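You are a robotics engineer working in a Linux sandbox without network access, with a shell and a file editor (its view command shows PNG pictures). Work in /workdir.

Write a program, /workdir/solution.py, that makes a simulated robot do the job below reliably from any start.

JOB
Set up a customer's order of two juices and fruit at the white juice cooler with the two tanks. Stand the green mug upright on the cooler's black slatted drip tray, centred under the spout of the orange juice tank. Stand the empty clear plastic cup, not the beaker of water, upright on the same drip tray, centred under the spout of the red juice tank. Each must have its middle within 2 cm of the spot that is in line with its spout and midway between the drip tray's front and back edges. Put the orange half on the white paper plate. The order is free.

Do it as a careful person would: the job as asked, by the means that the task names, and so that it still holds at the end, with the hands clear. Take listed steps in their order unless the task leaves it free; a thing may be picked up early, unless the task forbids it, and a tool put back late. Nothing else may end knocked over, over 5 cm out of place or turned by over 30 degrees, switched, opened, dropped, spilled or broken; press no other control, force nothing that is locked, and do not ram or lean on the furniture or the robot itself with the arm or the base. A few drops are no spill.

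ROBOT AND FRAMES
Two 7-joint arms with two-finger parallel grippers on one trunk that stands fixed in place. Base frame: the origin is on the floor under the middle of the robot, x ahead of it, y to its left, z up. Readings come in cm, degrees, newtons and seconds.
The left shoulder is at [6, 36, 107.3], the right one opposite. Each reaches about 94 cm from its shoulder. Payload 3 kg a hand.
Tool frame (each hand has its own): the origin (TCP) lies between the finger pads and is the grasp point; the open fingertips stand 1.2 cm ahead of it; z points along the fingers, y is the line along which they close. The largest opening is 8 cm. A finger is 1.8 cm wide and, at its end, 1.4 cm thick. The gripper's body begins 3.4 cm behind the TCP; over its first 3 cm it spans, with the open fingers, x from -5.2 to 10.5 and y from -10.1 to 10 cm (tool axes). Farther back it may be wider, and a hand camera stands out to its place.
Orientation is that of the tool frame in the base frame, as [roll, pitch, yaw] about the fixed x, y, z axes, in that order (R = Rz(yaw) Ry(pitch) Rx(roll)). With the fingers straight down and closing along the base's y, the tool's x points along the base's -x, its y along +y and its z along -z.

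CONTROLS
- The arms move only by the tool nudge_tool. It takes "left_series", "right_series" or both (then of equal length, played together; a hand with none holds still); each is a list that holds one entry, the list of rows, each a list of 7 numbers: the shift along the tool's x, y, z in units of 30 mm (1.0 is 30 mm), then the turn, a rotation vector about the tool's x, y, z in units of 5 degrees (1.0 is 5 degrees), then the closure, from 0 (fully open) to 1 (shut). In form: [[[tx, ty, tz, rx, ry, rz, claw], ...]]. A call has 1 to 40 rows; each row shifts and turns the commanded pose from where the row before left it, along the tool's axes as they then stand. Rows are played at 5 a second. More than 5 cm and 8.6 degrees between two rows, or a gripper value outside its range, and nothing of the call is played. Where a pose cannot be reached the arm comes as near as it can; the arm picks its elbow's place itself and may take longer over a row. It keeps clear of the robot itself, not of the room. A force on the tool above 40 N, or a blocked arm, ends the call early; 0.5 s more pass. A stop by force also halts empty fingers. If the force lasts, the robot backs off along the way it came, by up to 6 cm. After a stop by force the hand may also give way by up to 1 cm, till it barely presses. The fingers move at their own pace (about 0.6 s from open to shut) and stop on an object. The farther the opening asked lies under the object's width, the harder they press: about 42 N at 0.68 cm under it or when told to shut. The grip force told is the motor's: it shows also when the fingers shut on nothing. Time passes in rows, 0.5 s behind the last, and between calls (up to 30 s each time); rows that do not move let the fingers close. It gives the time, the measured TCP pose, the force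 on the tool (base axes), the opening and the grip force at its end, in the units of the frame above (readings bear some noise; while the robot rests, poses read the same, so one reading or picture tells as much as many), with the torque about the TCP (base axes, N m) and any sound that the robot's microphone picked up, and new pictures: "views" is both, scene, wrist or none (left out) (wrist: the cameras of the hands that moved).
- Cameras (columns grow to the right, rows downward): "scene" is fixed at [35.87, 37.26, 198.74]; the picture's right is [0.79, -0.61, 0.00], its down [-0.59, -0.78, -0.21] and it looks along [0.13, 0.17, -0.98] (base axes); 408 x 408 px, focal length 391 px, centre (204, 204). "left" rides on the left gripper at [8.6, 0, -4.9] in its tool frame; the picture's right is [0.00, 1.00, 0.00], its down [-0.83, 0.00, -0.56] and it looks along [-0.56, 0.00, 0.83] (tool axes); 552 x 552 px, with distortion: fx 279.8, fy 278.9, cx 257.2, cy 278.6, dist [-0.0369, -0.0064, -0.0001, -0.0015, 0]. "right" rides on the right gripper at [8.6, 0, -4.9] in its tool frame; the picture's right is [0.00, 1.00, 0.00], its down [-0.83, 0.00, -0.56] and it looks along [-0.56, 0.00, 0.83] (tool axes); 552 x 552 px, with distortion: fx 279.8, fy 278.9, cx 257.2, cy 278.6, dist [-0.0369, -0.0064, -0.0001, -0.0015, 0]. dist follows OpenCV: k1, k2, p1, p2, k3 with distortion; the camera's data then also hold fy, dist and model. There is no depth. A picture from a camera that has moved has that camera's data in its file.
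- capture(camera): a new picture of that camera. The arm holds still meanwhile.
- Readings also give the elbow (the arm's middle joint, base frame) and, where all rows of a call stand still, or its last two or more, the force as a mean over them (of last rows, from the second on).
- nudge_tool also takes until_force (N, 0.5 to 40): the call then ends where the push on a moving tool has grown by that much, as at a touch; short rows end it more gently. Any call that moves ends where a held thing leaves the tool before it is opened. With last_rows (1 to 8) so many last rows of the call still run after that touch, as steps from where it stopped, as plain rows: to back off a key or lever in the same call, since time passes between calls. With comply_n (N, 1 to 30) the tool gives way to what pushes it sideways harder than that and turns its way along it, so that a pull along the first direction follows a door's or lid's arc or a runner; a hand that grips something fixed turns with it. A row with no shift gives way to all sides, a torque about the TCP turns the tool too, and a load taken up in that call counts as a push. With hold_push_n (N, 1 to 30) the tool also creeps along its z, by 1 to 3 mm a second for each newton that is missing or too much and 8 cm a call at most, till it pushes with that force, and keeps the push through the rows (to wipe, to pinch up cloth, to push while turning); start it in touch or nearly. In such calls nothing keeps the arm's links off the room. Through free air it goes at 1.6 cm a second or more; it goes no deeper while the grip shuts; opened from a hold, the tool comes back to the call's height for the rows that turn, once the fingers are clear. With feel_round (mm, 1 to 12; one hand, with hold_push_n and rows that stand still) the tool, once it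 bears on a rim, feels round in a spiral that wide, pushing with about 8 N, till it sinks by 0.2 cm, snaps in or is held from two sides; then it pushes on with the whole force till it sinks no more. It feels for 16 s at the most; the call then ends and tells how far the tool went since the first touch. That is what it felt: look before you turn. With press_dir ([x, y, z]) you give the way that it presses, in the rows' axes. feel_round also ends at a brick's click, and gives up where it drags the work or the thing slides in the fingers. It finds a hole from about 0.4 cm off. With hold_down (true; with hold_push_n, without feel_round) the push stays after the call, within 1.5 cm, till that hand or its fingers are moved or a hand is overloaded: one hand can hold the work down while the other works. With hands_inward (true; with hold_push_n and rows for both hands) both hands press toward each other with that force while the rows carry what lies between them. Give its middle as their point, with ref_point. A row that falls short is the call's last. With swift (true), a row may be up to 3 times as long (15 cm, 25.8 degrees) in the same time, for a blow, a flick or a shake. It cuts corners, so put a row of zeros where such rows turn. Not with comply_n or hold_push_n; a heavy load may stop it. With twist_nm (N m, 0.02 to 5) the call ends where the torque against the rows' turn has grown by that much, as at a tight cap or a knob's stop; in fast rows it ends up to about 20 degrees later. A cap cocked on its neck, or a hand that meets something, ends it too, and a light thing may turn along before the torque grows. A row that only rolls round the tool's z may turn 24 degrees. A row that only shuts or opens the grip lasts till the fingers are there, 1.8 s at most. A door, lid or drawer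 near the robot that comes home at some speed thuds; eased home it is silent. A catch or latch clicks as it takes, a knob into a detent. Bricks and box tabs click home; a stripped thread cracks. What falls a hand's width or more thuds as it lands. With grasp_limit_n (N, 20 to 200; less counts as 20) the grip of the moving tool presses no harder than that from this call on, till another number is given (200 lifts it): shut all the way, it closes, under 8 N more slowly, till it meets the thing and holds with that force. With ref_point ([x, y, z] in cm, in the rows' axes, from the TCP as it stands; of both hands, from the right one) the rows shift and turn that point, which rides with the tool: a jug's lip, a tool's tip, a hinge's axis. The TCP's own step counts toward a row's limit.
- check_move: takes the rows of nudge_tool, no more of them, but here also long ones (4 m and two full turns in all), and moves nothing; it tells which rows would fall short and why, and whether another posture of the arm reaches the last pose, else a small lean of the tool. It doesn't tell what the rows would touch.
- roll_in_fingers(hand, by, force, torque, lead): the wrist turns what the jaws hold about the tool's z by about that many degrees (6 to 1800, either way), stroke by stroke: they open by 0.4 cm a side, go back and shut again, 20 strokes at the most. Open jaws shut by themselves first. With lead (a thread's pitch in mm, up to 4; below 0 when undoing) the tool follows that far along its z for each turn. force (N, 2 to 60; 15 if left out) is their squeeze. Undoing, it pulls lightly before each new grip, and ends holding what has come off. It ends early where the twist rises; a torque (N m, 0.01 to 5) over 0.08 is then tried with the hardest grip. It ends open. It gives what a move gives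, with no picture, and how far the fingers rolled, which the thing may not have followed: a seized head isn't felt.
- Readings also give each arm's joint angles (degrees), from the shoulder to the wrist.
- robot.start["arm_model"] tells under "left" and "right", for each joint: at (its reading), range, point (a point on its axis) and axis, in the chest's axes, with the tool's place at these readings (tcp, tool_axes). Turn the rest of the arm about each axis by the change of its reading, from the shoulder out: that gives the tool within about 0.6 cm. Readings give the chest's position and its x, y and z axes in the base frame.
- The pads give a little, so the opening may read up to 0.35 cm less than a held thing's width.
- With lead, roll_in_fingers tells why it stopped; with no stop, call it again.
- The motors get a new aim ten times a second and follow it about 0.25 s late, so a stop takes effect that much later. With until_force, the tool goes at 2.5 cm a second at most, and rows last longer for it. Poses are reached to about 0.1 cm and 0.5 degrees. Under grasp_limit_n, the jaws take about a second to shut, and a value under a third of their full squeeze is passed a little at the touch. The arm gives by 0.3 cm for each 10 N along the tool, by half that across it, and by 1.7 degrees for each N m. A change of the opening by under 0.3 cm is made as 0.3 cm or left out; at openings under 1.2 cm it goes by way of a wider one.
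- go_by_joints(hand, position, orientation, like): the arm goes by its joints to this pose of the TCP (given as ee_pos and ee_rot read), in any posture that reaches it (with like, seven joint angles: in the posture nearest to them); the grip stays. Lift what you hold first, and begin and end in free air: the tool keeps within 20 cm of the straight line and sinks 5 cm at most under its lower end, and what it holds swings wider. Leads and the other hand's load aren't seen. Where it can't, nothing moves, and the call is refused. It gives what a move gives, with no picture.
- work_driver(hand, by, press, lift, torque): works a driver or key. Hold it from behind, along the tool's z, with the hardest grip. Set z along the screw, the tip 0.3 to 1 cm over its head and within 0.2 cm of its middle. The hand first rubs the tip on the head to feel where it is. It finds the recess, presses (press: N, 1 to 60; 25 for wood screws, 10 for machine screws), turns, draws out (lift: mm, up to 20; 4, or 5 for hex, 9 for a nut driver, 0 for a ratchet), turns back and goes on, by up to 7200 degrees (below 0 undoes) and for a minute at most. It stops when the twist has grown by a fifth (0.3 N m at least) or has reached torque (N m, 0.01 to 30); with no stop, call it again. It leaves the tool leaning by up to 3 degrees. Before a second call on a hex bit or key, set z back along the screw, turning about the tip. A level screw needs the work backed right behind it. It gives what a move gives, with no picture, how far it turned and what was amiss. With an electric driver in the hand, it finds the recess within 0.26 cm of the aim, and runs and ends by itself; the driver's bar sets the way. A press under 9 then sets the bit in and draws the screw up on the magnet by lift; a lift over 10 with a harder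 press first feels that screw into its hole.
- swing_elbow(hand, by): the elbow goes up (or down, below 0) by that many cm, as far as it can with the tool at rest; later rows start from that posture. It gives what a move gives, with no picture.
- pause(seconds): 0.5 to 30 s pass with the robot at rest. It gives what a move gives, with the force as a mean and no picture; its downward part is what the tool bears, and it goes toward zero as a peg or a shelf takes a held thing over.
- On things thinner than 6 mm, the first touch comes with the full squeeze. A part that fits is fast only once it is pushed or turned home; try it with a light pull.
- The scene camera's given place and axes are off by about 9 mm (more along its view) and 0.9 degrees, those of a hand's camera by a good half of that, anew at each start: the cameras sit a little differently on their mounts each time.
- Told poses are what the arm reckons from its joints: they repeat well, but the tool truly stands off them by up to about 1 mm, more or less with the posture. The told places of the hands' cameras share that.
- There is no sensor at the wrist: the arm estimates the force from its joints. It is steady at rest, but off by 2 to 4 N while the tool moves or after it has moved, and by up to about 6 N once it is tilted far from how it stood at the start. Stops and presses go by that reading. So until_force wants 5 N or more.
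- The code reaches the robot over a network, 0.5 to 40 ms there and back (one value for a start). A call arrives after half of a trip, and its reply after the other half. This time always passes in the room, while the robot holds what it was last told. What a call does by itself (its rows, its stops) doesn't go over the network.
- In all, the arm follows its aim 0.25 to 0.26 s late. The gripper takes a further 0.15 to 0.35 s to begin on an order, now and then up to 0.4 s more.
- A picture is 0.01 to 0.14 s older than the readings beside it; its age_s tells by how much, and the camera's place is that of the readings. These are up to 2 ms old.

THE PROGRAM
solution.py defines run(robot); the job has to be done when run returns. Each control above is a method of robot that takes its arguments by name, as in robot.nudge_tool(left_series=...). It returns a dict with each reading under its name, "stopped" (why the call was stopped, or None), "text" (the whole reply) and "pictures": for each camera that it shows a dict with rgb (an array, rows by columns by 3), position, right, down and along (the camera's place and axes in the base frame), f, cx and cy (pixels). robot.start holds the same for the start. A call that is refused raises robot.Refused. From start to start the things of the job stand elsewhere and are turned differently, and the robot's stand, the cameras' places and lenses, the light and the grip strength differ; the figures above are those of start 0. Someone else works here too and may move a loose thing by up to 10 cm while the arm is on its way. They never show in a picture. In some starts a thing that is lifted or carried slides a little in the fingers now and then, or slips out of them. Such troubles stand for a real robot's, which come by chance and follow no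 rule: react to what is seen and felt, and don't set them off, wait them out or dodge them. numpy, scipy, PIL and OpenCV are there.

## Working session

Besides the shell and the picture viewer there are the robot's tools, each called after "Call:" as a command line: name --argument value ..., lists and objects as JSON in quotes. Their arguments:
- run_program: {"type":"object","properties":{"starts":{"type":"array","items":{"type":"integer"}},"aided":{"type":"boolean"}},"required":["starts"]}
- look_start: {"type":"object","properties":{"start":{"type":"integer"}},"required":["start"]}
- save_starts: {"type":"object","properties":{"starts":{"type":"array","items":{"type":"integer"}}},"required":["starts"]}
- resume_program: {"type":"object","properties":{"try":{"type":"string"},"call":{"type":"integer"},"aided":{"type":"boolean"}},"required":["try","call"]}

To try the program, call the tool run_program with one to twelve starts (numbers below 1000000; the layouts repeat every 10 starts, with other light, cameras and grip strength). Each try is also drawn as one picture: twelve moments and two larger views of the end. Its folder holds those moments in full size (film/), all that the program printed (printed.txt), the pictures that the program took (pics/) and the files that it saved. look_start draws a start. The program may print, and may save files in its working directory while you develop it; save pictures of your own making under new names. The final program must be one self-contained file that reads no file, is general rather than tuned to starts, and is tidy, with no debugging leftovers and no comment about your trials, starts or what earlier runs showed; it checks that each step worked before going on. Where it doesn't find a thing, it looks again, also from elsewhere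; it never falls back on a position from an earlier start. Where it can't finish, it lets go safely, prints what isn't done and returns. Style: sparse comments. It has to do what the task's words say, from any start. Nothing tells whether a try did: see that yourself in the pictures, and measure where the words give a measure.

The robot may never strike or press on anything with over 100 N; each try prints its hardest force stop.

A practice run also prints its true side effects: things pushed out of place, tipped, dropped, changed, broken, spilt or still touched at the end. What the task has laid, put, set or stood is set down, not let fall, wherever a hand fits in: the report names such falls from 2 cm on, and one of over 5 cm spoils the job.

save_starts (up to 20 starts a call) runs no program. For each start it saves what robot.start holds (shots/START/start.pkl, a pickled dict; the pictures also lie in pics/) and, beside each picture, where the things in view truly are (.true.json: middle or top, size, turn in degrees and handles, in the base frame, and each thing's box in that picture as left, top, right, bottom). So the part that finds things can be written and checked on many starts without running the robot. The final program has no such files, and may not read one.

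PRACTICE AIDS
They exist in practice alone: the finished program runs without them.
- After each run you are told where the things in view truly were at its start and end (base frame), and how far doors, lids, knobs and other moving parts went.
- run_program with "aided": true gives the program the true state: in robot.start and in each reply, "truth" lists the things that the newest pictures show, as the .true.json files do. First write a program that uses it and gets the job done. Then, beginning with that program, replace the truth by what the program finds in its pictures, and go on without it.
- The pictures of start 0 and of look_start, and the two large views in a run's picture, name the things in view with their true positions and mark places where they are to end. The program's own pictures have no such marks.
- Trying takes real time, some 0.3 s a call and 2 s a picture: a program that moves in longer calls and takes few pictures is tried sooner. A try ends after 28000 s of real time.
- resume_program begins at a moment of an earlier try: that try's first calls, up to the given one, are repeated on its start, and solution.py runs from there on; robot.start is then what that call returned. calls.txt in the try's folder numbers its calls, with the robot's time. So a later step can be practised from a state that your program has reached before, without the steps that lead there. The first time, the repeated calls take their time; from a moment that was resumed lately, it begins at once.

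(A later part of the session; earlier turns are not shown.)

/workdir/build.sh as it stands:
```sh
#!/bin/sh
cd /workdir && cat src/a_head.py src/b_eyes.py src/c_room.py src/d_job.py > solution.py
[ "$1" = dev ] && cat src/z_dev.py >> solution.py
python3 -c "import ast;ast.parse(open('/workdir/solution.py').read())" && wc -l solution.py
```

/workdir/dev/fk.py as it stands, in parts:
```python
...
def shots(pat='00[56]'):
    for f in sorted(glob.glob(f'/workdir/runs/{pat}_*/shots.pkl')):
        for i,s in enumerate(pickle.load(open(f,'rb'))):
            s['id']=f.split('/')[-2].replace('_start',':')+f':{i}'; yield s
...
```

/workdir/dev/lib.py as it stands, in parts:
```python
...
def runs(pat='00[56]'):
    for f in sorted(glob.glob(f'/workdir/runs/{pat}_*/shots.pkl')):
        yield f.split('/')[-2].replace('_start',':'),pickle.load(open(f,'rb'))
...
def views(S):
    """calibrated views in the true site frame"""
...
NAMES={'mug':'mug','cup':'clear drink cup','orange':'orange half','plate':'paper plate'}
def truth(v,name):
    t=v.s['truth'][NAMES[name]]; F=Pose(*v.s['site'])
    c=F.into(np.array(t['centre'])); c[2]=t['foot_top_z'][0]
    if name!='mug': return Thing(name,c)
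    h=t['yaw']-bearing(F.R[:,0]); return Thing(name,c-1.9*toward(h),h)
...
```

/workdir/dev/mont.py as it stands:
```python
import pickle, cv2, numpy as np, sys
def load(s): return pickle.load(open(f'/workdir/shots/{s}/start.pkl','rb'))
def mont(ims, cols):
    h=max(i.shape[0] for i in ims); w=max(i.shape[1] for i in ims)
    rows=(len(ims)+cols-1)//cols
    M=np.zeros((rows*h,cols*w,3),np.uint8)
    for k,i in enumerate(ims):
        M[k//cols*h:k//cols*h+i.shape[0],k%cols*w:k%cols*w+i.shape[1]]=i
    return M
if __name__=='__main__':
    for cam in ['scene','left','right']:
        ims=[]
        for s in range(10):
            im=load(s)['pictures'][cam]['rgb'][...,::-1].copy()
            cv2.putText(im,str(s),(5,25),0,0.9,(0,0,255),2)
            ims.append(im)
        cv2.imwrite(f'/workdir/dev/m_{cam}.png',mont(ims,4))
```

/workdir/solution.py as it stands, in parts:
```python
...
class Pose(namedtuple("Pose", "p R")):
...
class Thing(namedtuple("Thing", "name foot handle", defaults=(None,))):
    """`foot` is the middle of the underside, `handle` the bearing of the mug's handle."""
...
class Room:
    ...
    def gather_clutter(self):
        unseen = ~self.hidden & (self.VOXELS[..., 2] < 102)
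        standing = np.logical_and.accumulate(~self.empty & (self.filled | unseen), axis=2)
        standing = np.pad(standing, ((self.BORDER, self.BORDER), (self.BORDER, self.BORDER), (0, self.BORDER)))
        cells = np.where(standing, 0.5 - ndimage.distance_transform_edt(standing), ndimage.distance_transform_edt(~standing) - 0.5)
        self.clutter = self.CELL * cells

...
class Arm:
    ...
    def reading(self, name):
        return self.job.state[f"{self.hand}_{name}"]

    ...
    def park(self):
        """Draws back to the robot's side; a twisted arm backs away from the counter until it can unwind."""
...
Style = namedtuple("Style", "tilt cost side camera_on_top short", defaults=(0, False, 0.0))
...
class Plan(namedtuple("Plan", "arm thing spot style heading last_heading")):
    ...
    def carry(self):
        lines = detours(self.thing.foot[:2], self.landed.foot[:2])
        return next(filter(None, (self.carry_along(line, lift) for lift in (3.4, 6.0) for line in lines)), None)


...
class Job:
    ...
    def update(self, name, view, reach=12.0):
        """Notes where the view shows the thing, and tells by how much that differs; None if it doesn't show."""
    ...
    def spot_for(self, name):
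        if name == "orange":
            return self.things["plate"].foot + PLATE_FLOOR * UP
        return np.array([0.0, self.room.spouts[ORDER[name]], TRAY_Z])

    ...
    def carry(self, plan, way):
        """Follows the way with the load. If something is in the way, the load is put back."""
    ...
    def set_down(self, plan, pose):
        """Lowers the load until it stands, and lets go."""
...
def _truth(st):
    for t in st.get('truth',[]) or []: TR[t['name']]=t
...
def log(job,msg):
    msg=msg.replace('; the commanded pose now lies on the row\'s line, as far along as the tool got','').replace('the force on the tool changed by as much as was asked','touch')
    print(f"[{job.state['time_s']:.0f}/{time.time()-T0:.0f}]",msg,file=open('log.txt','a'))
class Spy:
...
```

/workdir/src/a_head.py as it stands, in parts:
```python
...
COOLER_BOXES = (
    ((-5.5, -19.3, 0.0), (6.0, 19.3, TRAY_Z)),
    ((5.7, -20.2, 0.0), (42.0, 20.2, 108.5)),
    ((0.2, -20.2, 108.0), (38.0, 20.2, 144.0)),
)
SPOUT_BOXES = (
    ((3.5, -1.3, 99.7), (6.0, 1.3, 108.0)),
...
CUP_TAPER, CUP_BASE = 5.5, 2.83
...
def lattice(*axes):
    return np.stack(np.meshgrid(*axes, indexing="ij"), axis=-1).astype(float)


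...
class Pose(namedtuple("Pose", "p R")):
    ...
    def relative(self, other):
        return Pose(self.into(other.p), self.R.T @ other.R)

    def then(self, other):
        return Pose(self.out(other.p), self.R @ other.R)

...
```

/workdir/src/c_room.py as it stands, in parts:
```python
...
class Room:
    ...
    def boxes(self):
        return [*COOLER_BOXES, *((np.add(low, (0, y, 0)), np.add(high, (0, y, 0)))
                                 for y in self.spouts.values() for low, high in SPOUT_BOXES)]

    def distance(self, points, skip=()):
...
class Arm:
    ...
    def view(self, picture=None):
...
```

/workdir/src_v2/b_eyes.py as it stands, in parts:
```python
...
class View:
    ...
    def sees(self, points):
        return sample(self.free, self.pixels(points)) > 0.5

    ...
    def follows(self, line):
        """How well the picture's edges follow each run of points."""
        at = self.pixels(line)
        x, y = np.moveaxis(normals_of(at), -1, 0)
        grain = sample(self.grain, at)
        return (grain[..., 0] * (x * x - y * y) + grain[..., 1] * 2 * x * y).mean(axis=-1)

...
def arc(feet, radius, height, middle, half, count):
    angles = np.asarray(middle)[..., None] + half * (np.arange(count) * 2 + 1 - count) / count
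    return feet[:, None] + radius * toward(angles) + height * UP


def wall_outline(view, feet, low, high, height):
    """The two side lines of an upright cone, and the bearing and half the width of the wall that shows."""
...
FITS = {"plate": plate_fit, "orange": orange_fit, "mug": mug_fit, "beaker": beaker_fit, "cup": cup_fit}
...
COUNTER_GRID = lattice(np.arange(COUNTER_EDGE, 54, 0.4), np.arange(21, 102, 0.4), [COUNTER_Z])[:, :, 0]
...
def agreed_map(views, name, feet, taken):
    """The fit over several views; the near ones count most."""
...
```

```bash
cd /workdir && sed -n '/transfer(orange)/,$p' runs/010_start47/log.txt | grep -v "  check " | cut -c1-200; sed -n '/pick_up(<left mug/,/transfer(mug)/p' runs/010_start56/log.txt | cut -c1-200 | head -14; cat dev/showshots.py
```

```text
[177/514] transfer(orange) -> None
[177/519]       left 6 rows -> [  3.6  78.6 106.5] w 7.96 F [0.1, 1.9, -0.2]  
[180/520]   look([11.7 78.7 83. ], 0, (10, 25, 0), 32) -> view21
[180/520] confirm((plate, orange), (10, 25, 0)) -> None
[180/541]       left 20 rows -> [-11.3   3.6 103.5] w 7.96 F [0.5, 0.6, 1.2]  
[187/541]       POSTURE off 119 gap 13.4 q [ 34.  43.  55.  84. -68.  68.  88.] pred [-86. -33. 152.  88. -14.  46.  66.]
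[187/543]   look([ 0.1  0.5 87.2], 0, (30, 20, 40), 32) -> view22
[187/543] confirm((mug, cup), (30, 20, 40)) -> None
[187/557]       left 26 rows -> [-14.  105.  117.7] w 7.96 F [-0.6, -1.3, 0.5]  
[194/557]       POSTURE off 168 gap 16.5 q [-11. -33. -32. 130. -16.  79. -16.] pred [-119.   94.  136.  121.  -65.  131.   30.]
[194/561]       UNWIND left [-11.3, -32.7, -31.8, 129.7, -16.5, 79.0, -15.8] -> [-46.9, -26.8, -3.3, 129.6, -1.4, 77.0, -29.4] 
[196/561] END cup 0.19 mug 1.06 orange 0.72
[121/328]   pick_up(<left mug [11.6 53.3 80. ] h -90.0 (30, 1, False) 30.0->30.0>) -> None
[121/332]       left 4 rows -> [ 9.8 56.3 91.2] w 0.62 F [-2.9, 0.0, -4.1]  
[122/355]       left 34 rows -> [-1.8 13.9 95.5] w 0.59 F [-1.4, 0.9, -3.1]  
[129/355]   carry(<left mug [11.6 53.3 80. ] h -90.0 (30, 1, False) 30.0->30.0>, [34]) -> None
[129/366]       left 17 rows -> [-1.8 13.9 92.6] w 0.59 F [-0.9, 2.2, -1.7] stopped in row 14 (left hand): touch 
[133/370]       left 5 rows -> [-1.8 13.9 92.6] w 0.59 F [-2.0, 1.8, -3.4] stopped in row 3 (left hand): touch 
[134/374]       left 3 rows -> [-1.8 13.9 92.6] w 3.61 F [-1.8, 1.1, 0.0]  
[135/377]       left 5 rows -> [-1.8 13.9 97.1] w 3.61 F [-2.0, 1.2, -1.9]  
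[137/377]   set_down(<left mug [11.6 53.3 80. ] h -90.0 (30, 1, False) 30.0->30.0>, P[-1.7 13.9 92.1]) -> None
[137/379]   update(mug, view18, 5.00) -> 0.98 now [ 0.84 11.39 84.2 ] h -95.0 miss 1.67 TRUE [ 0.59 11.71 84.2 ] h -90 tilt 0
[137/379] transfer(mug) -> None
import sys,pickle,cv2,glob
from mont import mont
S=pickle.load(open(glob.glob(f'/workdir/runs/{sys.argv[1]}_*')[0]+'/shots.pkl','rb'))
idx=[int(a) for a in sys.argv[3:]] or range(len(S))
ims=[]
for i in idx:
    im=cv2.resize(S[i]['pic']['rgb'][::-1,::-1,::-1],(400,400),interpolation=cv2.INTER_AREA); cv2.putText(im,f"{i} {S[i]['tag']}",(5,18),0,0.6,(0,0,255),2); ims.append(im)
cv2.imwrite('/workdir/dev/v.png',mont(ims,int(sys.argv[2])))
```

```bash
cd /workdir && ./build.sh dev && cat > src/z_res.py <<'EOF'

def run(robot):
    base=pickle.load(open('/workdir/shots/7/start.pkl','rb'))
    spy=Spy(robot); spy.start={**base,**robot.start}; job=Job(spy); spy.job=job; _truth(robot.start)
    d='/workdir/runs/010_start57'; S=pickle.load(open(d+'/shots.pkl','rb')); s=S[11]; job.site=Pose(*s['site'])
    R=job.room; R.empty,R.filled,R.hidden,_,_,gl=pickle.load(open(d+'/room.pkl','rb')); R.gather_clutter(); R.glasses=[Thing(*g) for g in gl]
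    R.spouts={'orange':10.,'red':-10.}; R.things.update({k:Thing(*v) for k,v in s['things'].items()})
    arm=job.arms[1]; job.arms[0].parked=True
    try:
        if arm.reading('width')<1:
            arm.claw=1.0
            plan=Plan(arm,job.things['cup'],job.spot_for('cup'),Style(38,0.8,1),30.0,30.0)
            try:
                job.carry(plan,plan.carry()); job.set_down(plan,plan.place)
            except Trouble as e: print(e)
        else: arm.claw=0.55
        job.things['cup']=plan.lowered if arm.claw==1.0 or 'plan' in dir() else Thing('cup',np.array([0.5,-6.6,84.2]))
        arm.park(); print('parked',arm.parked)
    except Exception: log(job,traceback.format_exc()); raise
EOF
cat src/z_res.py >> solution.py
```

```text
1474 solution.py
```

Call:
resume_program --try "010_start57" --call 39 --aided true

```text
start 57: the program ran to its end; ended at 110 s after 19 calls; force stops 0; side effects: none; picture: runs/012_start57/film.png
truly, at the start (base frame, cm): mug middle [42.1, 6.4, 84.7], turned -90.0 degrees; left juice cooler drip tray top [46.5, -27.0, 84.2], turned -90.0 degrees; clear drink cup middle [45.8, -11.7, 84.8], turned 173.0 degrees; right juice cooler drip tray top [46.5, -47.0, 84.2], turned -90.0 degrees; orange half middle [73.3, 24.0, 81.7], turned 27.0 degrees; paper plate middle [57.7, 41.7, 80.9], turned 98.0 degrees; left juice cooler paddle middle [50.6, -27.0, 103.6], turned to -0.0 degrees (shut 0.0, open 22.0); kettle lid middle [87.1, 3.5, 101.5], turned to -0.0 degrees (shut 0.0, open 82.0); kettle switch middle [77.3, -1.7, 83.8], turned to 0.0 degrees (shut 0.0, open 14.0); teaspoon middle [71.0, -7.0, 80.7], turned -180.0 degrees; kettle middle [87.0, 0.7, 91.4], turned -90.0 degrees; water beaker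 middle [90.0, 32.0, 86.0], turned -90.0 degrees
truly, at the end (base frame, cm): mug middle [42.1, 6.4, 84.7], turned -90.0 degrees; left juice cooler drip tray top [46.5, -27.0, 84.2], turned -90.0 degrees; clear drink cup middle [46.4, -47.2, 89.0], turned 170.0 degrees; right juice cooler drip tray top [46.5, -47.0, 84.2], turned -90.0 degrees; orange half middle [73.3, 24.0, 81.7], turned 27.0 degrees; paper plate middle [57.7, 41.7, 80.9], turned 98.0 degrees; right juice cooler paddle middle [50.6, -47.0, 103.6], turned to -0.0 degrees (shut 0.0, open 22.0); sponge middle [48.0, 65.0, 81.6]; bun steamer door middle [69.9, 69.3, 94.9], turned to 0.0 degrees (shut 0.0, open 110.0)
truly, parts that move: left juice cooler paddle turns from 0 (shut) to 22 (open) degrees: -0 at the start, -0 to -0 on the way, -0 at the end; kettle lid turns from 0 (shut) to 82 (open) degrees: -0 at the start, -0 to -0 on the way, -0 at the end; kettle switch turns from 0 (shut) to 14 (open) degrees: 0 at the start, 0 to 0 on the way, 0 at the end; bun steamer door turns from 0 (shut) to 110 (open) degrees: 0 at the start, 0 to 0 on the way, 0 at the end; bun steamer power switch turns from -24 (shut) to 24 (open) degrees: -24 at the start, -24 to -24 on the way, -24 at the end; right juice cooler paddle turns from 0 (shut) to 22 (open) degrees: -0 at the start, -0 to -0 on the way, -0 at the end
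parked True
```

Call:
resume_program --try "010_start57" --call 49 --aided true

```text
start 57: the program ran to its end; ended at 116 s after 5 calls; force stops 0; side effects: none; picture: runs/013_start57/film.png
truly, at the start (base frame, cm): mug middle [42.1, 6.4, 84.7], turned -90.0 degrees; left juice cooler drip tray top [46.5, -27.0, 84.2], turned -90.0 degrees; clear drink cup middle [45.8, -11.7, 84.8], turned 173.0 degrees; right juice cooler drip tray top [46.5, -47.0, 84.2], turned -90.0 degrees; orange half middle [73.3, 24.0, 81.7], turned 27.0 degrees; paper plate middle [57.7, 41.7, 80.9], turned 98.0 degrees; left juice cooler paddle middle [50.6, -27.0, 103.6], turned to -0.0 degrees (shut 0.0, open 22.0); kettle lid middle [87.1, 3.5, 101.5], turned to -0.0 degrees (shut 0.0, open 82.0); kettle switch middle [77.3, -1.7, 83.8], turned to 0.0 degrees (shut 0.0, open 14.0); teaspoon middle [71.0, -7.0, 80.7], turned -180.0 degrees; kettle middle [87.0, 0.7, 91.4], turned -90.0 degrees; water beaker middle [90.0, 32.0, 86.0], turned -90.0 degrees
truly, at the end (base frame, cm): mug middle [41.9, 6.6, 84.7], turned -93.0 degrees; left juice cooler drip tray top [46.5, -27.0, 84.2], turned -90.0 degrees; clear drink cup middle [46.2, -2.9, 84.8], turned 171.0 degrees; right juice cooler drip tray top [46.5, -47.0, 84.2], turned -90.0 degrees; orange half middle [73.3, 24.0, 81.7], turned 27.0 degrees; paper plate middle [57.7, 41.7, 80.9], turned 98.0 degrees; right juice cooler paddle middle [50.6, -47.0, 103.6], turned to -0.0 degrees (shut 0.0, open 22.0); sponge middle [48.0, 65.0, 81.6]; bun steamer door middle [69.9, 69.3, 94.9], turned to 0.0 degrees (shut 0.0, open 110.0)
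truly, parts that move: left juice cooler paddle turns from 0 (shut) to 22 (open) degrees: -0 at the start, -0 to -0 on the way, -0 at the end; kettle lid turns from 0 (shut) to 82 (open) degrees: -0 at the start, -0 to -0 on the way, -0 at the end; kettle switch turns from 0 (shut) to 14 (open) degrees: 0 at the start, 0 to 0 on the way, 0 at the end; bun steamer door turns from 0 (shut) to 110 (open) degrees: 0 at the start, 0 to 0 on the way, 0 at the end; right juice cooler paddle turns from 0 (shut) to 22 (open) degrees: -0 at the start, -0 to -0 on the way, -0 at the end
parked True
```

```bash
cd /workdir && cut -c1-220 runs/012_start57/log.txt; cut -c1-220 runs/013_start57/log.txt; tail -7 runs/013_start57/calls.txt
```

```text
[80/165]       right 5 rows -> [-2.8 28.2 92.7] w 0.51 F [-0.8, 1.8, -4.5]  
[81/169]       right 2 rows -> [-2.7 26.6 95.6] w 0.51 F [-2.2, -0.4, -2.5]  
[83/174]       right 3 rows -> [-2.6 22.3 95.7] w 0.51 F [-0.7, 2.3, -1.3]  
[84/177]       SWING right 0.7 [-66.4, 16.5, 113.2, 161.2, 65.0, -30.4, -60.0] -> [-71.1, 14.1, 117.6, 161.9, 62.8, -28.3, -56.7] dz 0.4 
[85/182]       right 5 rows -> [-2.4 14.9 95.6] w 0.51 F [-2.2, 0.6, -1.2]  
[86/187]       right 6 rows -> [-2.   6.1 95.6] w 0.51 F [-1.8, 1.4, -2.0]  
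[88/193]       right 6 rows -> [-1.9 -2.7 95.6] w 0.51 F [-0.5, 1.8, -1.7]  
[90/196]       right 3 rows -> [-1.7 -7.1 95.6] w 0.51 F [-0.8, 2.3, -1.3]  
[91/196] carry(<right cup [-1.1 25.3 80. ] h None (38, 1, False) 30.0->30.0>, [25]) -> None
[91/208]       right 17 rows -> [-1.6 -7.2 92.2] w 0.51 F [-1.2, 0.8, -2.0] stopped in row 16 (right hand): touch 
[95/208]       POSTURE off 4 gap 2.2 q [-123.   35.  112.  164.   72.  -10. -122.] pred [-119.   38.  109.  164.   75.  -13. -126.] True
[95/212]       right 3 rows -> [-1.6 -7.2 92.2] w 3.61 F [-1.2, 0.7, -1.7]  
[96/212]       POSTURE off 0 gap 2.2 q [-123.   35.  112.  164.   72.  -10. -122.] pred [-123.   35.  112.  164.   72.  -10. -122.] True
[96/215]       right 5 rows -> [-1.6 -7.2 96.6] w 3.61 F [-0.6, 0.8, -1.2]  
[98/215] set_down(<right cup [-1.1 25.3 80. ] h None (38, 1, False) 30.0->30.0>, P[-1.6 -7.1 92.2]) -> None
[98/221]       right 10 rows -> [-14. -31. 118.] w 3.61 F [-1.7, 2.1, -0.8]  
[102/221]       POSTURE off 15 gap 15.8 q [-149.   61.  128.  126.  -45.   99.   11.] pred [-164.   47.  132.  127.  -33.   88.   -0.] True
[102/226]       UNWIND right [-149.0, 61.4, 127.7, 125.7, -44.7, 99.0, 10.7] -> [-135.5, 44.8, 98.7, 122.2, -22.9, 100.3, -0.8] 
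[104/229]       UNWIND right [-135.5, 44.8, 98.7, 122.2, -22.9, 100.3, -0.8] -> [-119.3, 27.4, 67.0, 118.6, -0.5, 102.3, -13.0] 
[105/232]       UNWIND right [-119.3, 27.4, 67.0, 118.6, -0.5, 102.3, -13.0] -> [-104.2, 13.7, 37.1, 114.9, 19.8, 104.3, -22.3] 
[107/235]       UNWIND right [-104.2, 13.7, 37.1, 114.9, 19.8, 104.3, -22.3] -> [-86.1, 0.8, 24.8, 119.9, 12.3, 95.1, -24.5] 
[108/237]       UNWIND right [-86.1, 0.8, 24.8, 119.9, 12.3, 95.1, -24.5] -> [-65.1, -12.9, 9.6, 124.8, 4.9, 86.0, -26.5] 
[109/240]       UNWIND right [-65.1, -12.9, 9.6, 124.8, 4.9, 86.0, -26.5] -> [-47.1, -26.9, -3.2, 129.7, -1.6, 77.1, -29.5] 
[109/92]       right 5 rows -> [-17.2  25.4 104.7] w 3.61 F [-0.5, 2.8, -1.3]  
[111/96]       right 5 rows -> [-16.2   6.6 109.2] w 3.61 F [-1.5, 1.9, -1.6]  
[112/100]       right 5 rows -> [-14.9 -12.1 113.7] w 3.61 F [-1.1, 2.8, -2.5]  
[114/104]       right 5 rows -> [-13.8 -31.  118. ] w 3.61 F [0.4, 0.3, -1.8]  
48 107.8 s check_move
49 109.1 s nudge_tool
50 109.3 s check_move
51 110.9 s nudge_tool
52 112.5 s nudge_tool
53 114.1 s nudge_tool
54 115.8 s nudge_tool
```

View /workdir/runs/013_start57/film.png

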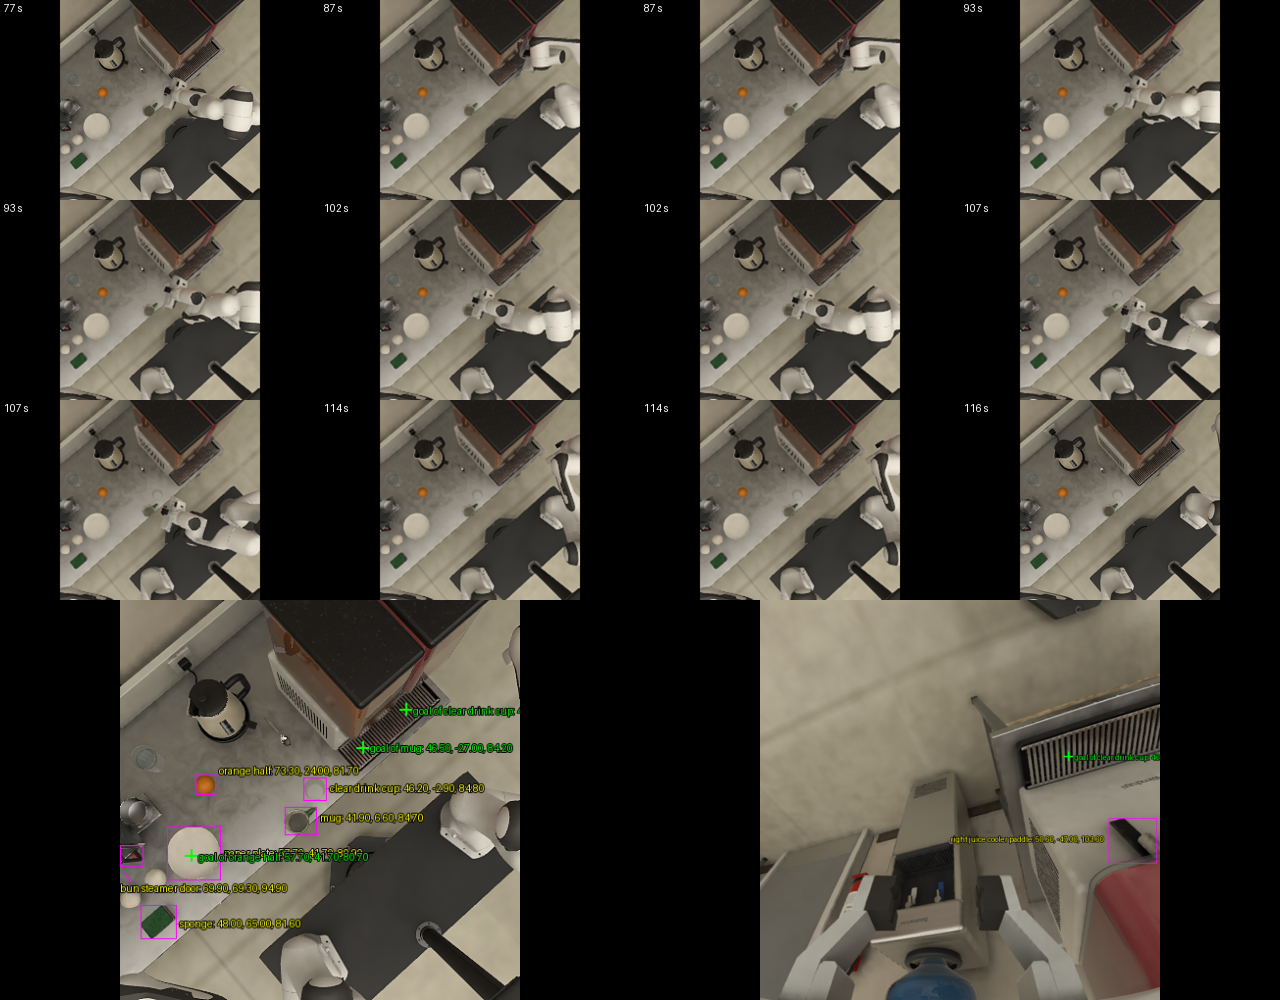

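```bash
cd /workdir && python3 - <<'EOF'
p='src/a_head.py'; s=open(p).read()
s=s.replace("SPOUT_BOXES = (","""UNSURVEYED_BOXES = (
    ((0.2, -300.0, 0.0), (300.0, -20.2, 300.0)),
    ((10.0, 116.0, 0.0), (300.0, 300.0, 300.0)),
    ((63.0, -300.0, 0.0), (300.0, 300.0, 300.0)),
)
SPOUT_BOXES = (""")
open(p,'w').write(s)
p='src/c_room.py'; s=open(p).read()
s=s.replace('''        return [*COOLER_BOXES, *((np.add(low, (0, y, 0)), np.add(high, (0, y, 0)))
                                 for y in self.spouts.values() for low, high in SPOUT_BOXES)]
''','''        spouts = [np.add(box, (0, y, 0)) for y in self.spouts.values() for box in SPOUT_BOXES]
        return [*COOLER_BOXES, *UNSURVEYED_BOXES, *spouts]
''')
open(p,'w').write(s)
EOF
cat dev/t29.py; cd dev; OMP_NUM_THREADS=1 python3 t29.py 010 2>&1 | tail -40
```

```text
from lib import *
import collections
pat=sys.argv[1]; ims=[]; T=collections.defaultdict(list)
for name,S in runs(pat):
    V=views(S)
    for i,v in enumerate(V):
        tag=v.tag.split()
        if v.cam=='scene' or tag[0] not in('approach','follow_plate','transfer'): continue
        n='plate' if tag[0]=='follow_plate' else tag[1]
        if NAMES[n] not in v.s['truth']: continue
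        t=truth(v,n); low=v.hand.p[2]-t.foot[2]<{'cup':14,'mug':14,'orange':7,'plate':99}[n]
        if n=='plate': v.free*=v.beside(truth(v,'orange').points(),4)
        keep=SURE[n]; SURE[n]=0.2; s=pinpoint(v,t,2.0,()); SURE[n]=keep
        f=FITS[n](v,s.foot[None])[0] if s else 0; e=np.linalg.norm((s.foot-t.foot)[:2]) if s else 9
        T[tag[0],n,'low' if low else 'hover'].append(f"{f:.2f}/{e:.1f}")
        if f<keep+.02 or e>.9:
            im=bgr(v)
            for p in v.pixels(arc(t.foot[None],t.kind.ring,t.kind.height*(n!='orange'),0.,180,24))[0]: cv2.circle(im,tuple(p.astype(int)),2,(0,0,255),-1)
            im=cv2.resize(im[::-1,::-1],(380,380),interpolation=cv2.INTER_AREA); cv2.putText(im,f"{name} {i} {n} {f:.2f} {e:.1f}",(5,18),0,.6,(0,0,255),2); ims.append(im)
for k in sorted(T): print(*k,*T[k])
cv2.imwrite('v.png',mont(ims[:12],4))
approach cup hover 0.81/0.5 0.68/0.6 0.76/0.7 0.68/0.6 0.81/0.1 0.74/0.1 0.79/0.2 0.77/0.4 0.81/0.2 0.82/0.5 0.80/0.5 0.83/0.5 0.89/0.4 0.74/0.3 0.77/0.2 0.66/0.5 0.76/0.5 0.71/0.3 0.82/0.4 0.78/0.3
approach cup low 0.76/0.5 0.00/9.0 0.40/0.6 0.41/0.1 0.66/0.1 0.69/0.3 0.68/0.1 0.78/0.2 0.54/0.2 0.51/0.7 0.25/0.3 0.57/0.3 0.39/0.4 0.43/0.5 0.45/0.3 0.52/0.4
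approach mug hover 0.97/0.1 0.99/0.4 0.97/0.3 0.97/0.3 0.96/0.3 0.95/0.1 0.98/0.2 0.98/0.1 0.97/0.2 0.98/0.3 0.95/0.3 0.94/0.5 0.93/0.3 0.96/0.2
approach mug low 0.92/0.1 0.96/0.3 0.91/0.3 0.84/0.7 0.89/0.3 0.89/0.3 0.93/0.3 0.93/0.3 0.92/0.2 0.91/0.6 0.86/0.3 0.89/0.2
approach orange hover 0.99/0.3 1.00/0.0 1.00/0.1 1.00/0.1 1.00/0.3 0.88/0.1 0.88/0.1 0.87/0.1 0.95/0.2 0.87/0.2 0.95/0.3 0.96/0.3 1.00/0.3 1.00/0.2 1.00/0.2 0.97/0.4
approach orange low 1.00/0.1 1.00/0.0 1.00/0.1 1.00/0.1 1.00/0.2 1.00/0.3 0.99/0.3 1.00/0.2 0.99/0.3 0.96/0.3 1.00/0.2 1.00/0.2 1.00/0.1 1.00/0.3
follow_plate plate low 0.69/0.8 0.84/0.3 0.90/0.1 0.90/0.4 0.86/0.4 0.81/0.1 0.88/0.5 0.85/0.4 0.85/0.4 0.79/0.3
transfer cup low 0.98/0.4 0.82/0.3 0.87/0.3 0.91/0.3 0.91/0.2 0.93/0.2 0.94/0.3 0.82/0.4 0.98/0.5
transfer mug low 0.92/0.1 0.94/0.5 0.92/0.2 0.92/0.2 0.90/0.3 0.94/0.2 0.91/0.2 0.92/0.5 0.85/0.3 0.89/0.4
transfer orange low 0.98/0.1 0.90/0.3 0.85/0.4 0.88/0.3 0.91/0.2 1.00/0.3 1.00/0.4 0.96/0.1 0.89/0.3 1.00/0.4
```

View /workdir/dev/v.png

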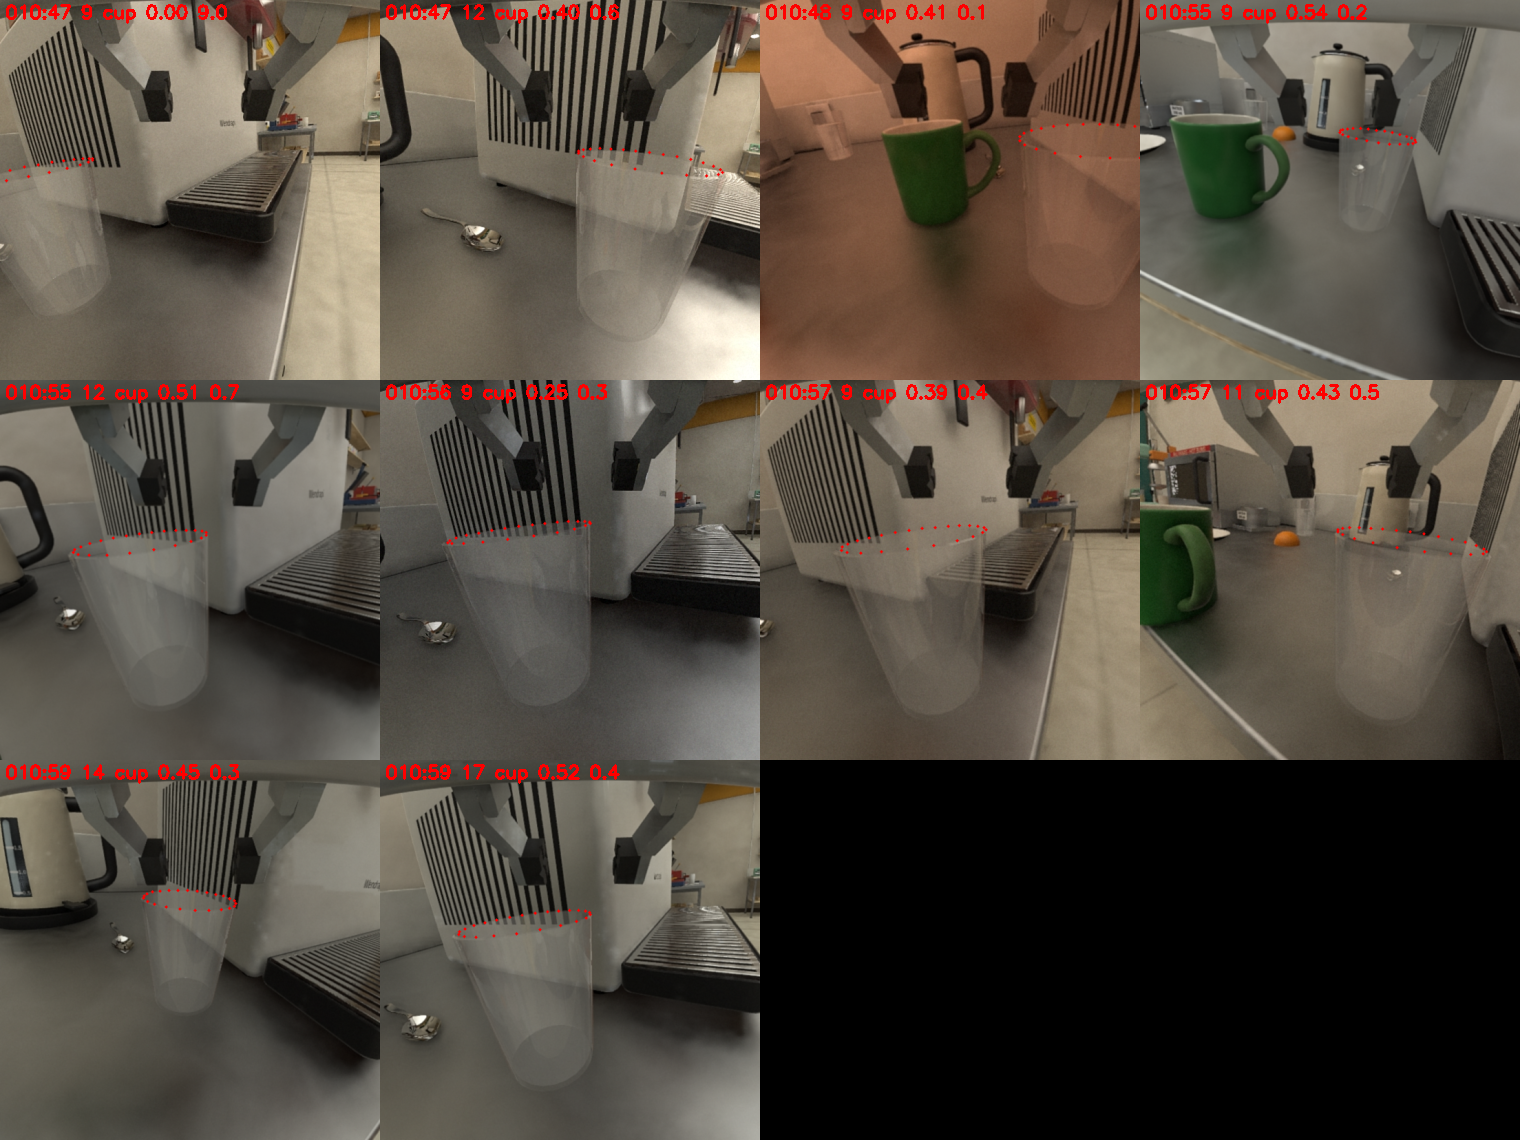

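```bash
cd /workdir/dev && cat > t34.py <<'EOF'
from lib import *
import collections
D=[]
for pat in ('009','010'):
  for name,S in runs(pat):
    V=views(S)
    for i,v in enumerate(V):
        tag=v.tag.split()
        if v.cam=='scene' or tag[:2]!=['approach','cup'] or NAMES['cup'] not in v.s['truth']: continue
        t=truth(v,'cup')
        if t.foot[2]>82: continue
        low=v.hand.p[2]-t.foot[2]<14
        o=np.arange(-12,12.01,.25); feet=(t.foot+lattice(o,o,[0])).reshape(-1,3); feet=feet[(feet[:,0]>-7.5)&(feet[:,1]>21)]
        share=v.sees(arc(feet,3.75,9.6,0.,180,12)).mean(1); feet=feet[share>=.3]
        m=truth(v,'mug'); feet=feet[np.linalg.norm((feet-m.foot)[:,:2],axis=1)>6.1]
        sides,facing,half=wall_outline(v,feet,CUP_BASE,3.63,9.6)
        F=np.stack([v.follows(arc(feet,3.63,9.6,0.,180,28)),v.follows(sides[0]),v.follows(sides[1]),v.follows(arc(feet,CUP_BASE,0.,facing,75,10)),v.follows(arc(feet,CUP_BASE-.25,0.3,facing+180,75,10))],1)
        D.append((name,i,low,np.linalg.norm((feet-t.foot)[:,:2],axis=1),F))
pickle.dump(D,open('cupD.pkl','wb'))
EOF
OMP_NUM_THREADS=1 python3 t34.py; cat > t35.py <<'EOF'
import pickle,numpy as np
np.set_printoptions(precision=2,suppress=True,linewidth=200)
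D=pickle.load(open('cupD.pkl','rb'))
for w in ([.7,.15,.15,0,0],[.5,.15,.15,.2,0],[.4,.2,.2,.2,0],[.4,.15,.15,.3,0],[.4,.15,.15,.2,.1],[.3,.2,.2,.3,0]):
  for low in (0,1):
    R=[]
    for name,i,l,d,F in D:
        if l!=low or d.min()>.3: continue
        s=F@w; near=d<1.2; R.append((s[near].max(),d[near][s[near].argmax()],s[d>2.5].max()))
    R=np.array(R); print(w,low,len(R),'true',np.sort(R[:,0])[:6],'err mean %.2f max %.2f'%(R[:,1].mean(),R[:,1].max()),'false',np.sort(R[:,2])[-5:],'margin',np.sort(R[:,0]-R[:,2])[:4])
EOF
python3 t35.py
```

```text
[0.7, 0.15, 0.15, 0, 0] 0 37 true [0.65 0.66 0.67 0.67 0.68 0.68] err mean 0.37 max 0.56 false [0.55 0.56 0.57 0.57 0.58] margin [0.14 0.15 0.16 0.18]
[0.7, 0.15, 0.15, 0, 0] 1 32 true [0.11 0.22 0.37 0.38 0.39 0.4 ] err mean 0.36 max 0.90 false [0.42 0.45 0.48 0.49 0.59] margin [-0.08  0.04  0.04  0.05]
[0.5, 0.15, 0.15, 0.2, 0] 0 37 true [0.62 0.64 0.65 0.65 0.66 0.66] err mean 0.32 max 0.56 false [0.44 0.45 0.46 0.47 0.52] margin [0.2  0.21 0.24 0.26]
[0.5, 0.15, 0.15, 0.2, 0] 1 32 true [0.18 0.28 0.41 0.41 0.45 0.47] err mean 0.26 max 0.56 false [0.36 0.36 0.36 0.42 0.49] margin [0.01 0.13 0.14 0.15]
[0.4, 0.2, 0.2, 0.2, 0] 0 37 true [0.64 0.65 0.66 0.66 0.66 0.67] err mean 0.32 max 0.56 false [0.44 0.45 0.46 0.47 0.53] margin [0.18 0.25 0.27 0.27]
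[0.4, 0.2, 0.2, 0.2, 0] 1 32 true [0.23 0.34 0.45 0.46 0.48 0.51] err mean 0.27 max 0.56 false [0.38 0.38 0.42 0.43 0.49] margin [0.05 0.12 0.16 0.18]
[0.4, 0.15, 0.15, 0.3, 0] 0 37 true [0.61 0.63 0.64 0.64 0.65 0.65] err mean 0.27 max 0.56 false [0.42 0.42 0.42 0.43 0.5 ] margin [0.18 0.24 0.26 0.29]
[0.4, 0.15, 0.15, 0.3, 0] 1 32 true [0.26 0.35 0.43 0.46 0.48 0.48] err mean 0.25 max 0.56 false [0.34 0.35 0.37 0.39 0.45] margin [0.09 0.17 0.18 0.21]
[0.4, 0.15, 0.15, 0.2, 0.1] 0 37 true [0.6  0.6  0.61 0.61 0.61 0.62] err mean 0.32 max 0.56 false [0.4  0.41 0.42 0.43 0.48] margin [0.2  0.22 0.24 0.26]
[0.4, 0.15, 0.15, 0.2, 0.1] 1 32 true [0.21 0.29 0.4  0.41 0.46 0.46] err mean 0.27 max 0.56 false [0.32 0.32 0.33 0.35 0.42] margin [0.05 0.13 0.18 0.18]
[0.3, 0.2, 0.2, 0.3, 0] 0 37 true [0.62 0.64 0.65 0.65 0.65 0.66] err mean 0.28 max 0.56 false [0.42 0.43 0.44 0.47 0.51] margin [0.18 0.28 0.29 0.29]
[0.3, 0.2, 0.2, 0.3, 0] 1 32 true [0.31 0.41 0.47 0.51 0.52 0.53] err mean 0.24 max 0.56 false [0.37 0.38 0.41 0.43 0.45] margin [0.12 0.16 0.21 0.23]
```

```bash
cd /workdir/dev && cat t16.py && cat > t36.py <<'EOF'
from lib import *
import lib
old=cup_fit
def mk(w):
    def f(view,feet):
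        sides,facing,_=wall_outline(view,feet,CUP_BASE,3.63,9.6)
        return w[0]*view.follows(arc(feet,3.63,9.6,0.,180,28))+w[1]*sum(map(view.follows,sides))+w[2]*view.follows(arc(feet,CUP_BASE,0.,facing,75,10))
    return f
R={}
for pat in ('009','010'):
  for name,S in runs(pat):
    V=views(S); n=[i for i,v in enumerate(V) if v.tag.split()[0] not in('start','find_cooler','survey')][0]
    last=V[n-1]; F=Pose(*last.s['site']); W=[v for v in V[:n] if v.cam!='scene']
    for v in W: v.camera=F.relative(Pose(*v.s['site']).then(v.camera))
    taken=[truth(last,k) for k in('plate','orange','mug')]; t=truth(last,'cup')
    d=np.linalg.norm(COUNTER_GRID-t.foot,axis=-1); B=ndimage.maximum_filter(agreed_map(W,'beaker',COUNTER_GRID,taken),9)
    for w in ((.7,.15,0),(.5,.15,.2),(.35,.175,.3)):
        FITS['cup']=mk(w); s=agreed_map(W,'cup',COUNTER_GRID,taken); raw=s[d>4].max(); bm=B[d<1].max(); s[B>s-.1]=0
        R.setdefault(w,[]).append((s[d<1.5].max(),s[d>4].max(),raw,s[d<1.5].max()-bm,d.ravel()[s.argmax()]))
for w,r in R.items():
    r=np.array(r); print(w,'true',np.sort(r[:,0])[:5],'false',np.sort(r[:,1])[-5:],'raw',np.sort(r[:,2])[-3:],'over beaker',np.sort(r[:,3])[:4],'err',r[:,4].mean(),r[:,4].max())
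EOF
OMP_NUM_THREADS=1 python3 t36.py
```

```text
from lib import *
ims=[]; ROOMS={}
for name,S in runs():
    V=views(S); early=[v for v in V if v.tag in('start','front') and v.cam!='scene']; SV=[v for v in V if v.tag=='survey']
    R=Room(); t=time.time(); out=[]
    for n in("plate","orange","mug","cup"):
        th=search(early+SV,n,R.others(n),[COUNTER_GRID]); R.things[n]=th; out.append(f"{n} {np.linalg.norm(th.foot-truth(SV[0],n).foot):.1f}")
    R.note_glasses(SV); out+=[str(g.foot[:2].round(0)) for g in R.glasses]
    for v in SV: R.carve(v)
    print(name,*out,R.things['mug'].handle,'%.1fs'%(time.time()-t))
    ROOMS[int(name.split(':')[1])%10]=(R.empty,R.filled,R.hidden,{k:tuple(t) for k,t in R.things.items()},S[0]['site'],[tuple(g) for g in R.glasses])
pickle.dump(ROOMS,open('rooms.pkl','wb'))
(0.7, 0.15, 0) true [0.48 0.5  0.52 0.52 0.53] false [0.39 0.4  0.4  0.4  0.4 ] raw [0.49 0.51 0.53] over beaker [0.19 0.25 0.25 0.25] err 0.40829543795605894 0.7790352993781685
(0.5, 0.15, 0.2) true [0.49 0.51 0.51 0.52 0.53] false [0.3  0.33 0.46 0.47 0.48] raw [0.57 0.58 0.59] over beaker [0.19 0.24 0.25 0.25] err 0.4039018901294772 1.1752790301779314
(0.35, 0.175, 0.3) true [0.5  0.51 0.52 0.52 0.53] false [0.54 0.55 0.56 0.56 0.57] raw [0.63 0.64 0.64] over beaker [0.2  0.24 0.25 0.25] err 5.622694031578577 52.64487893493744
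```

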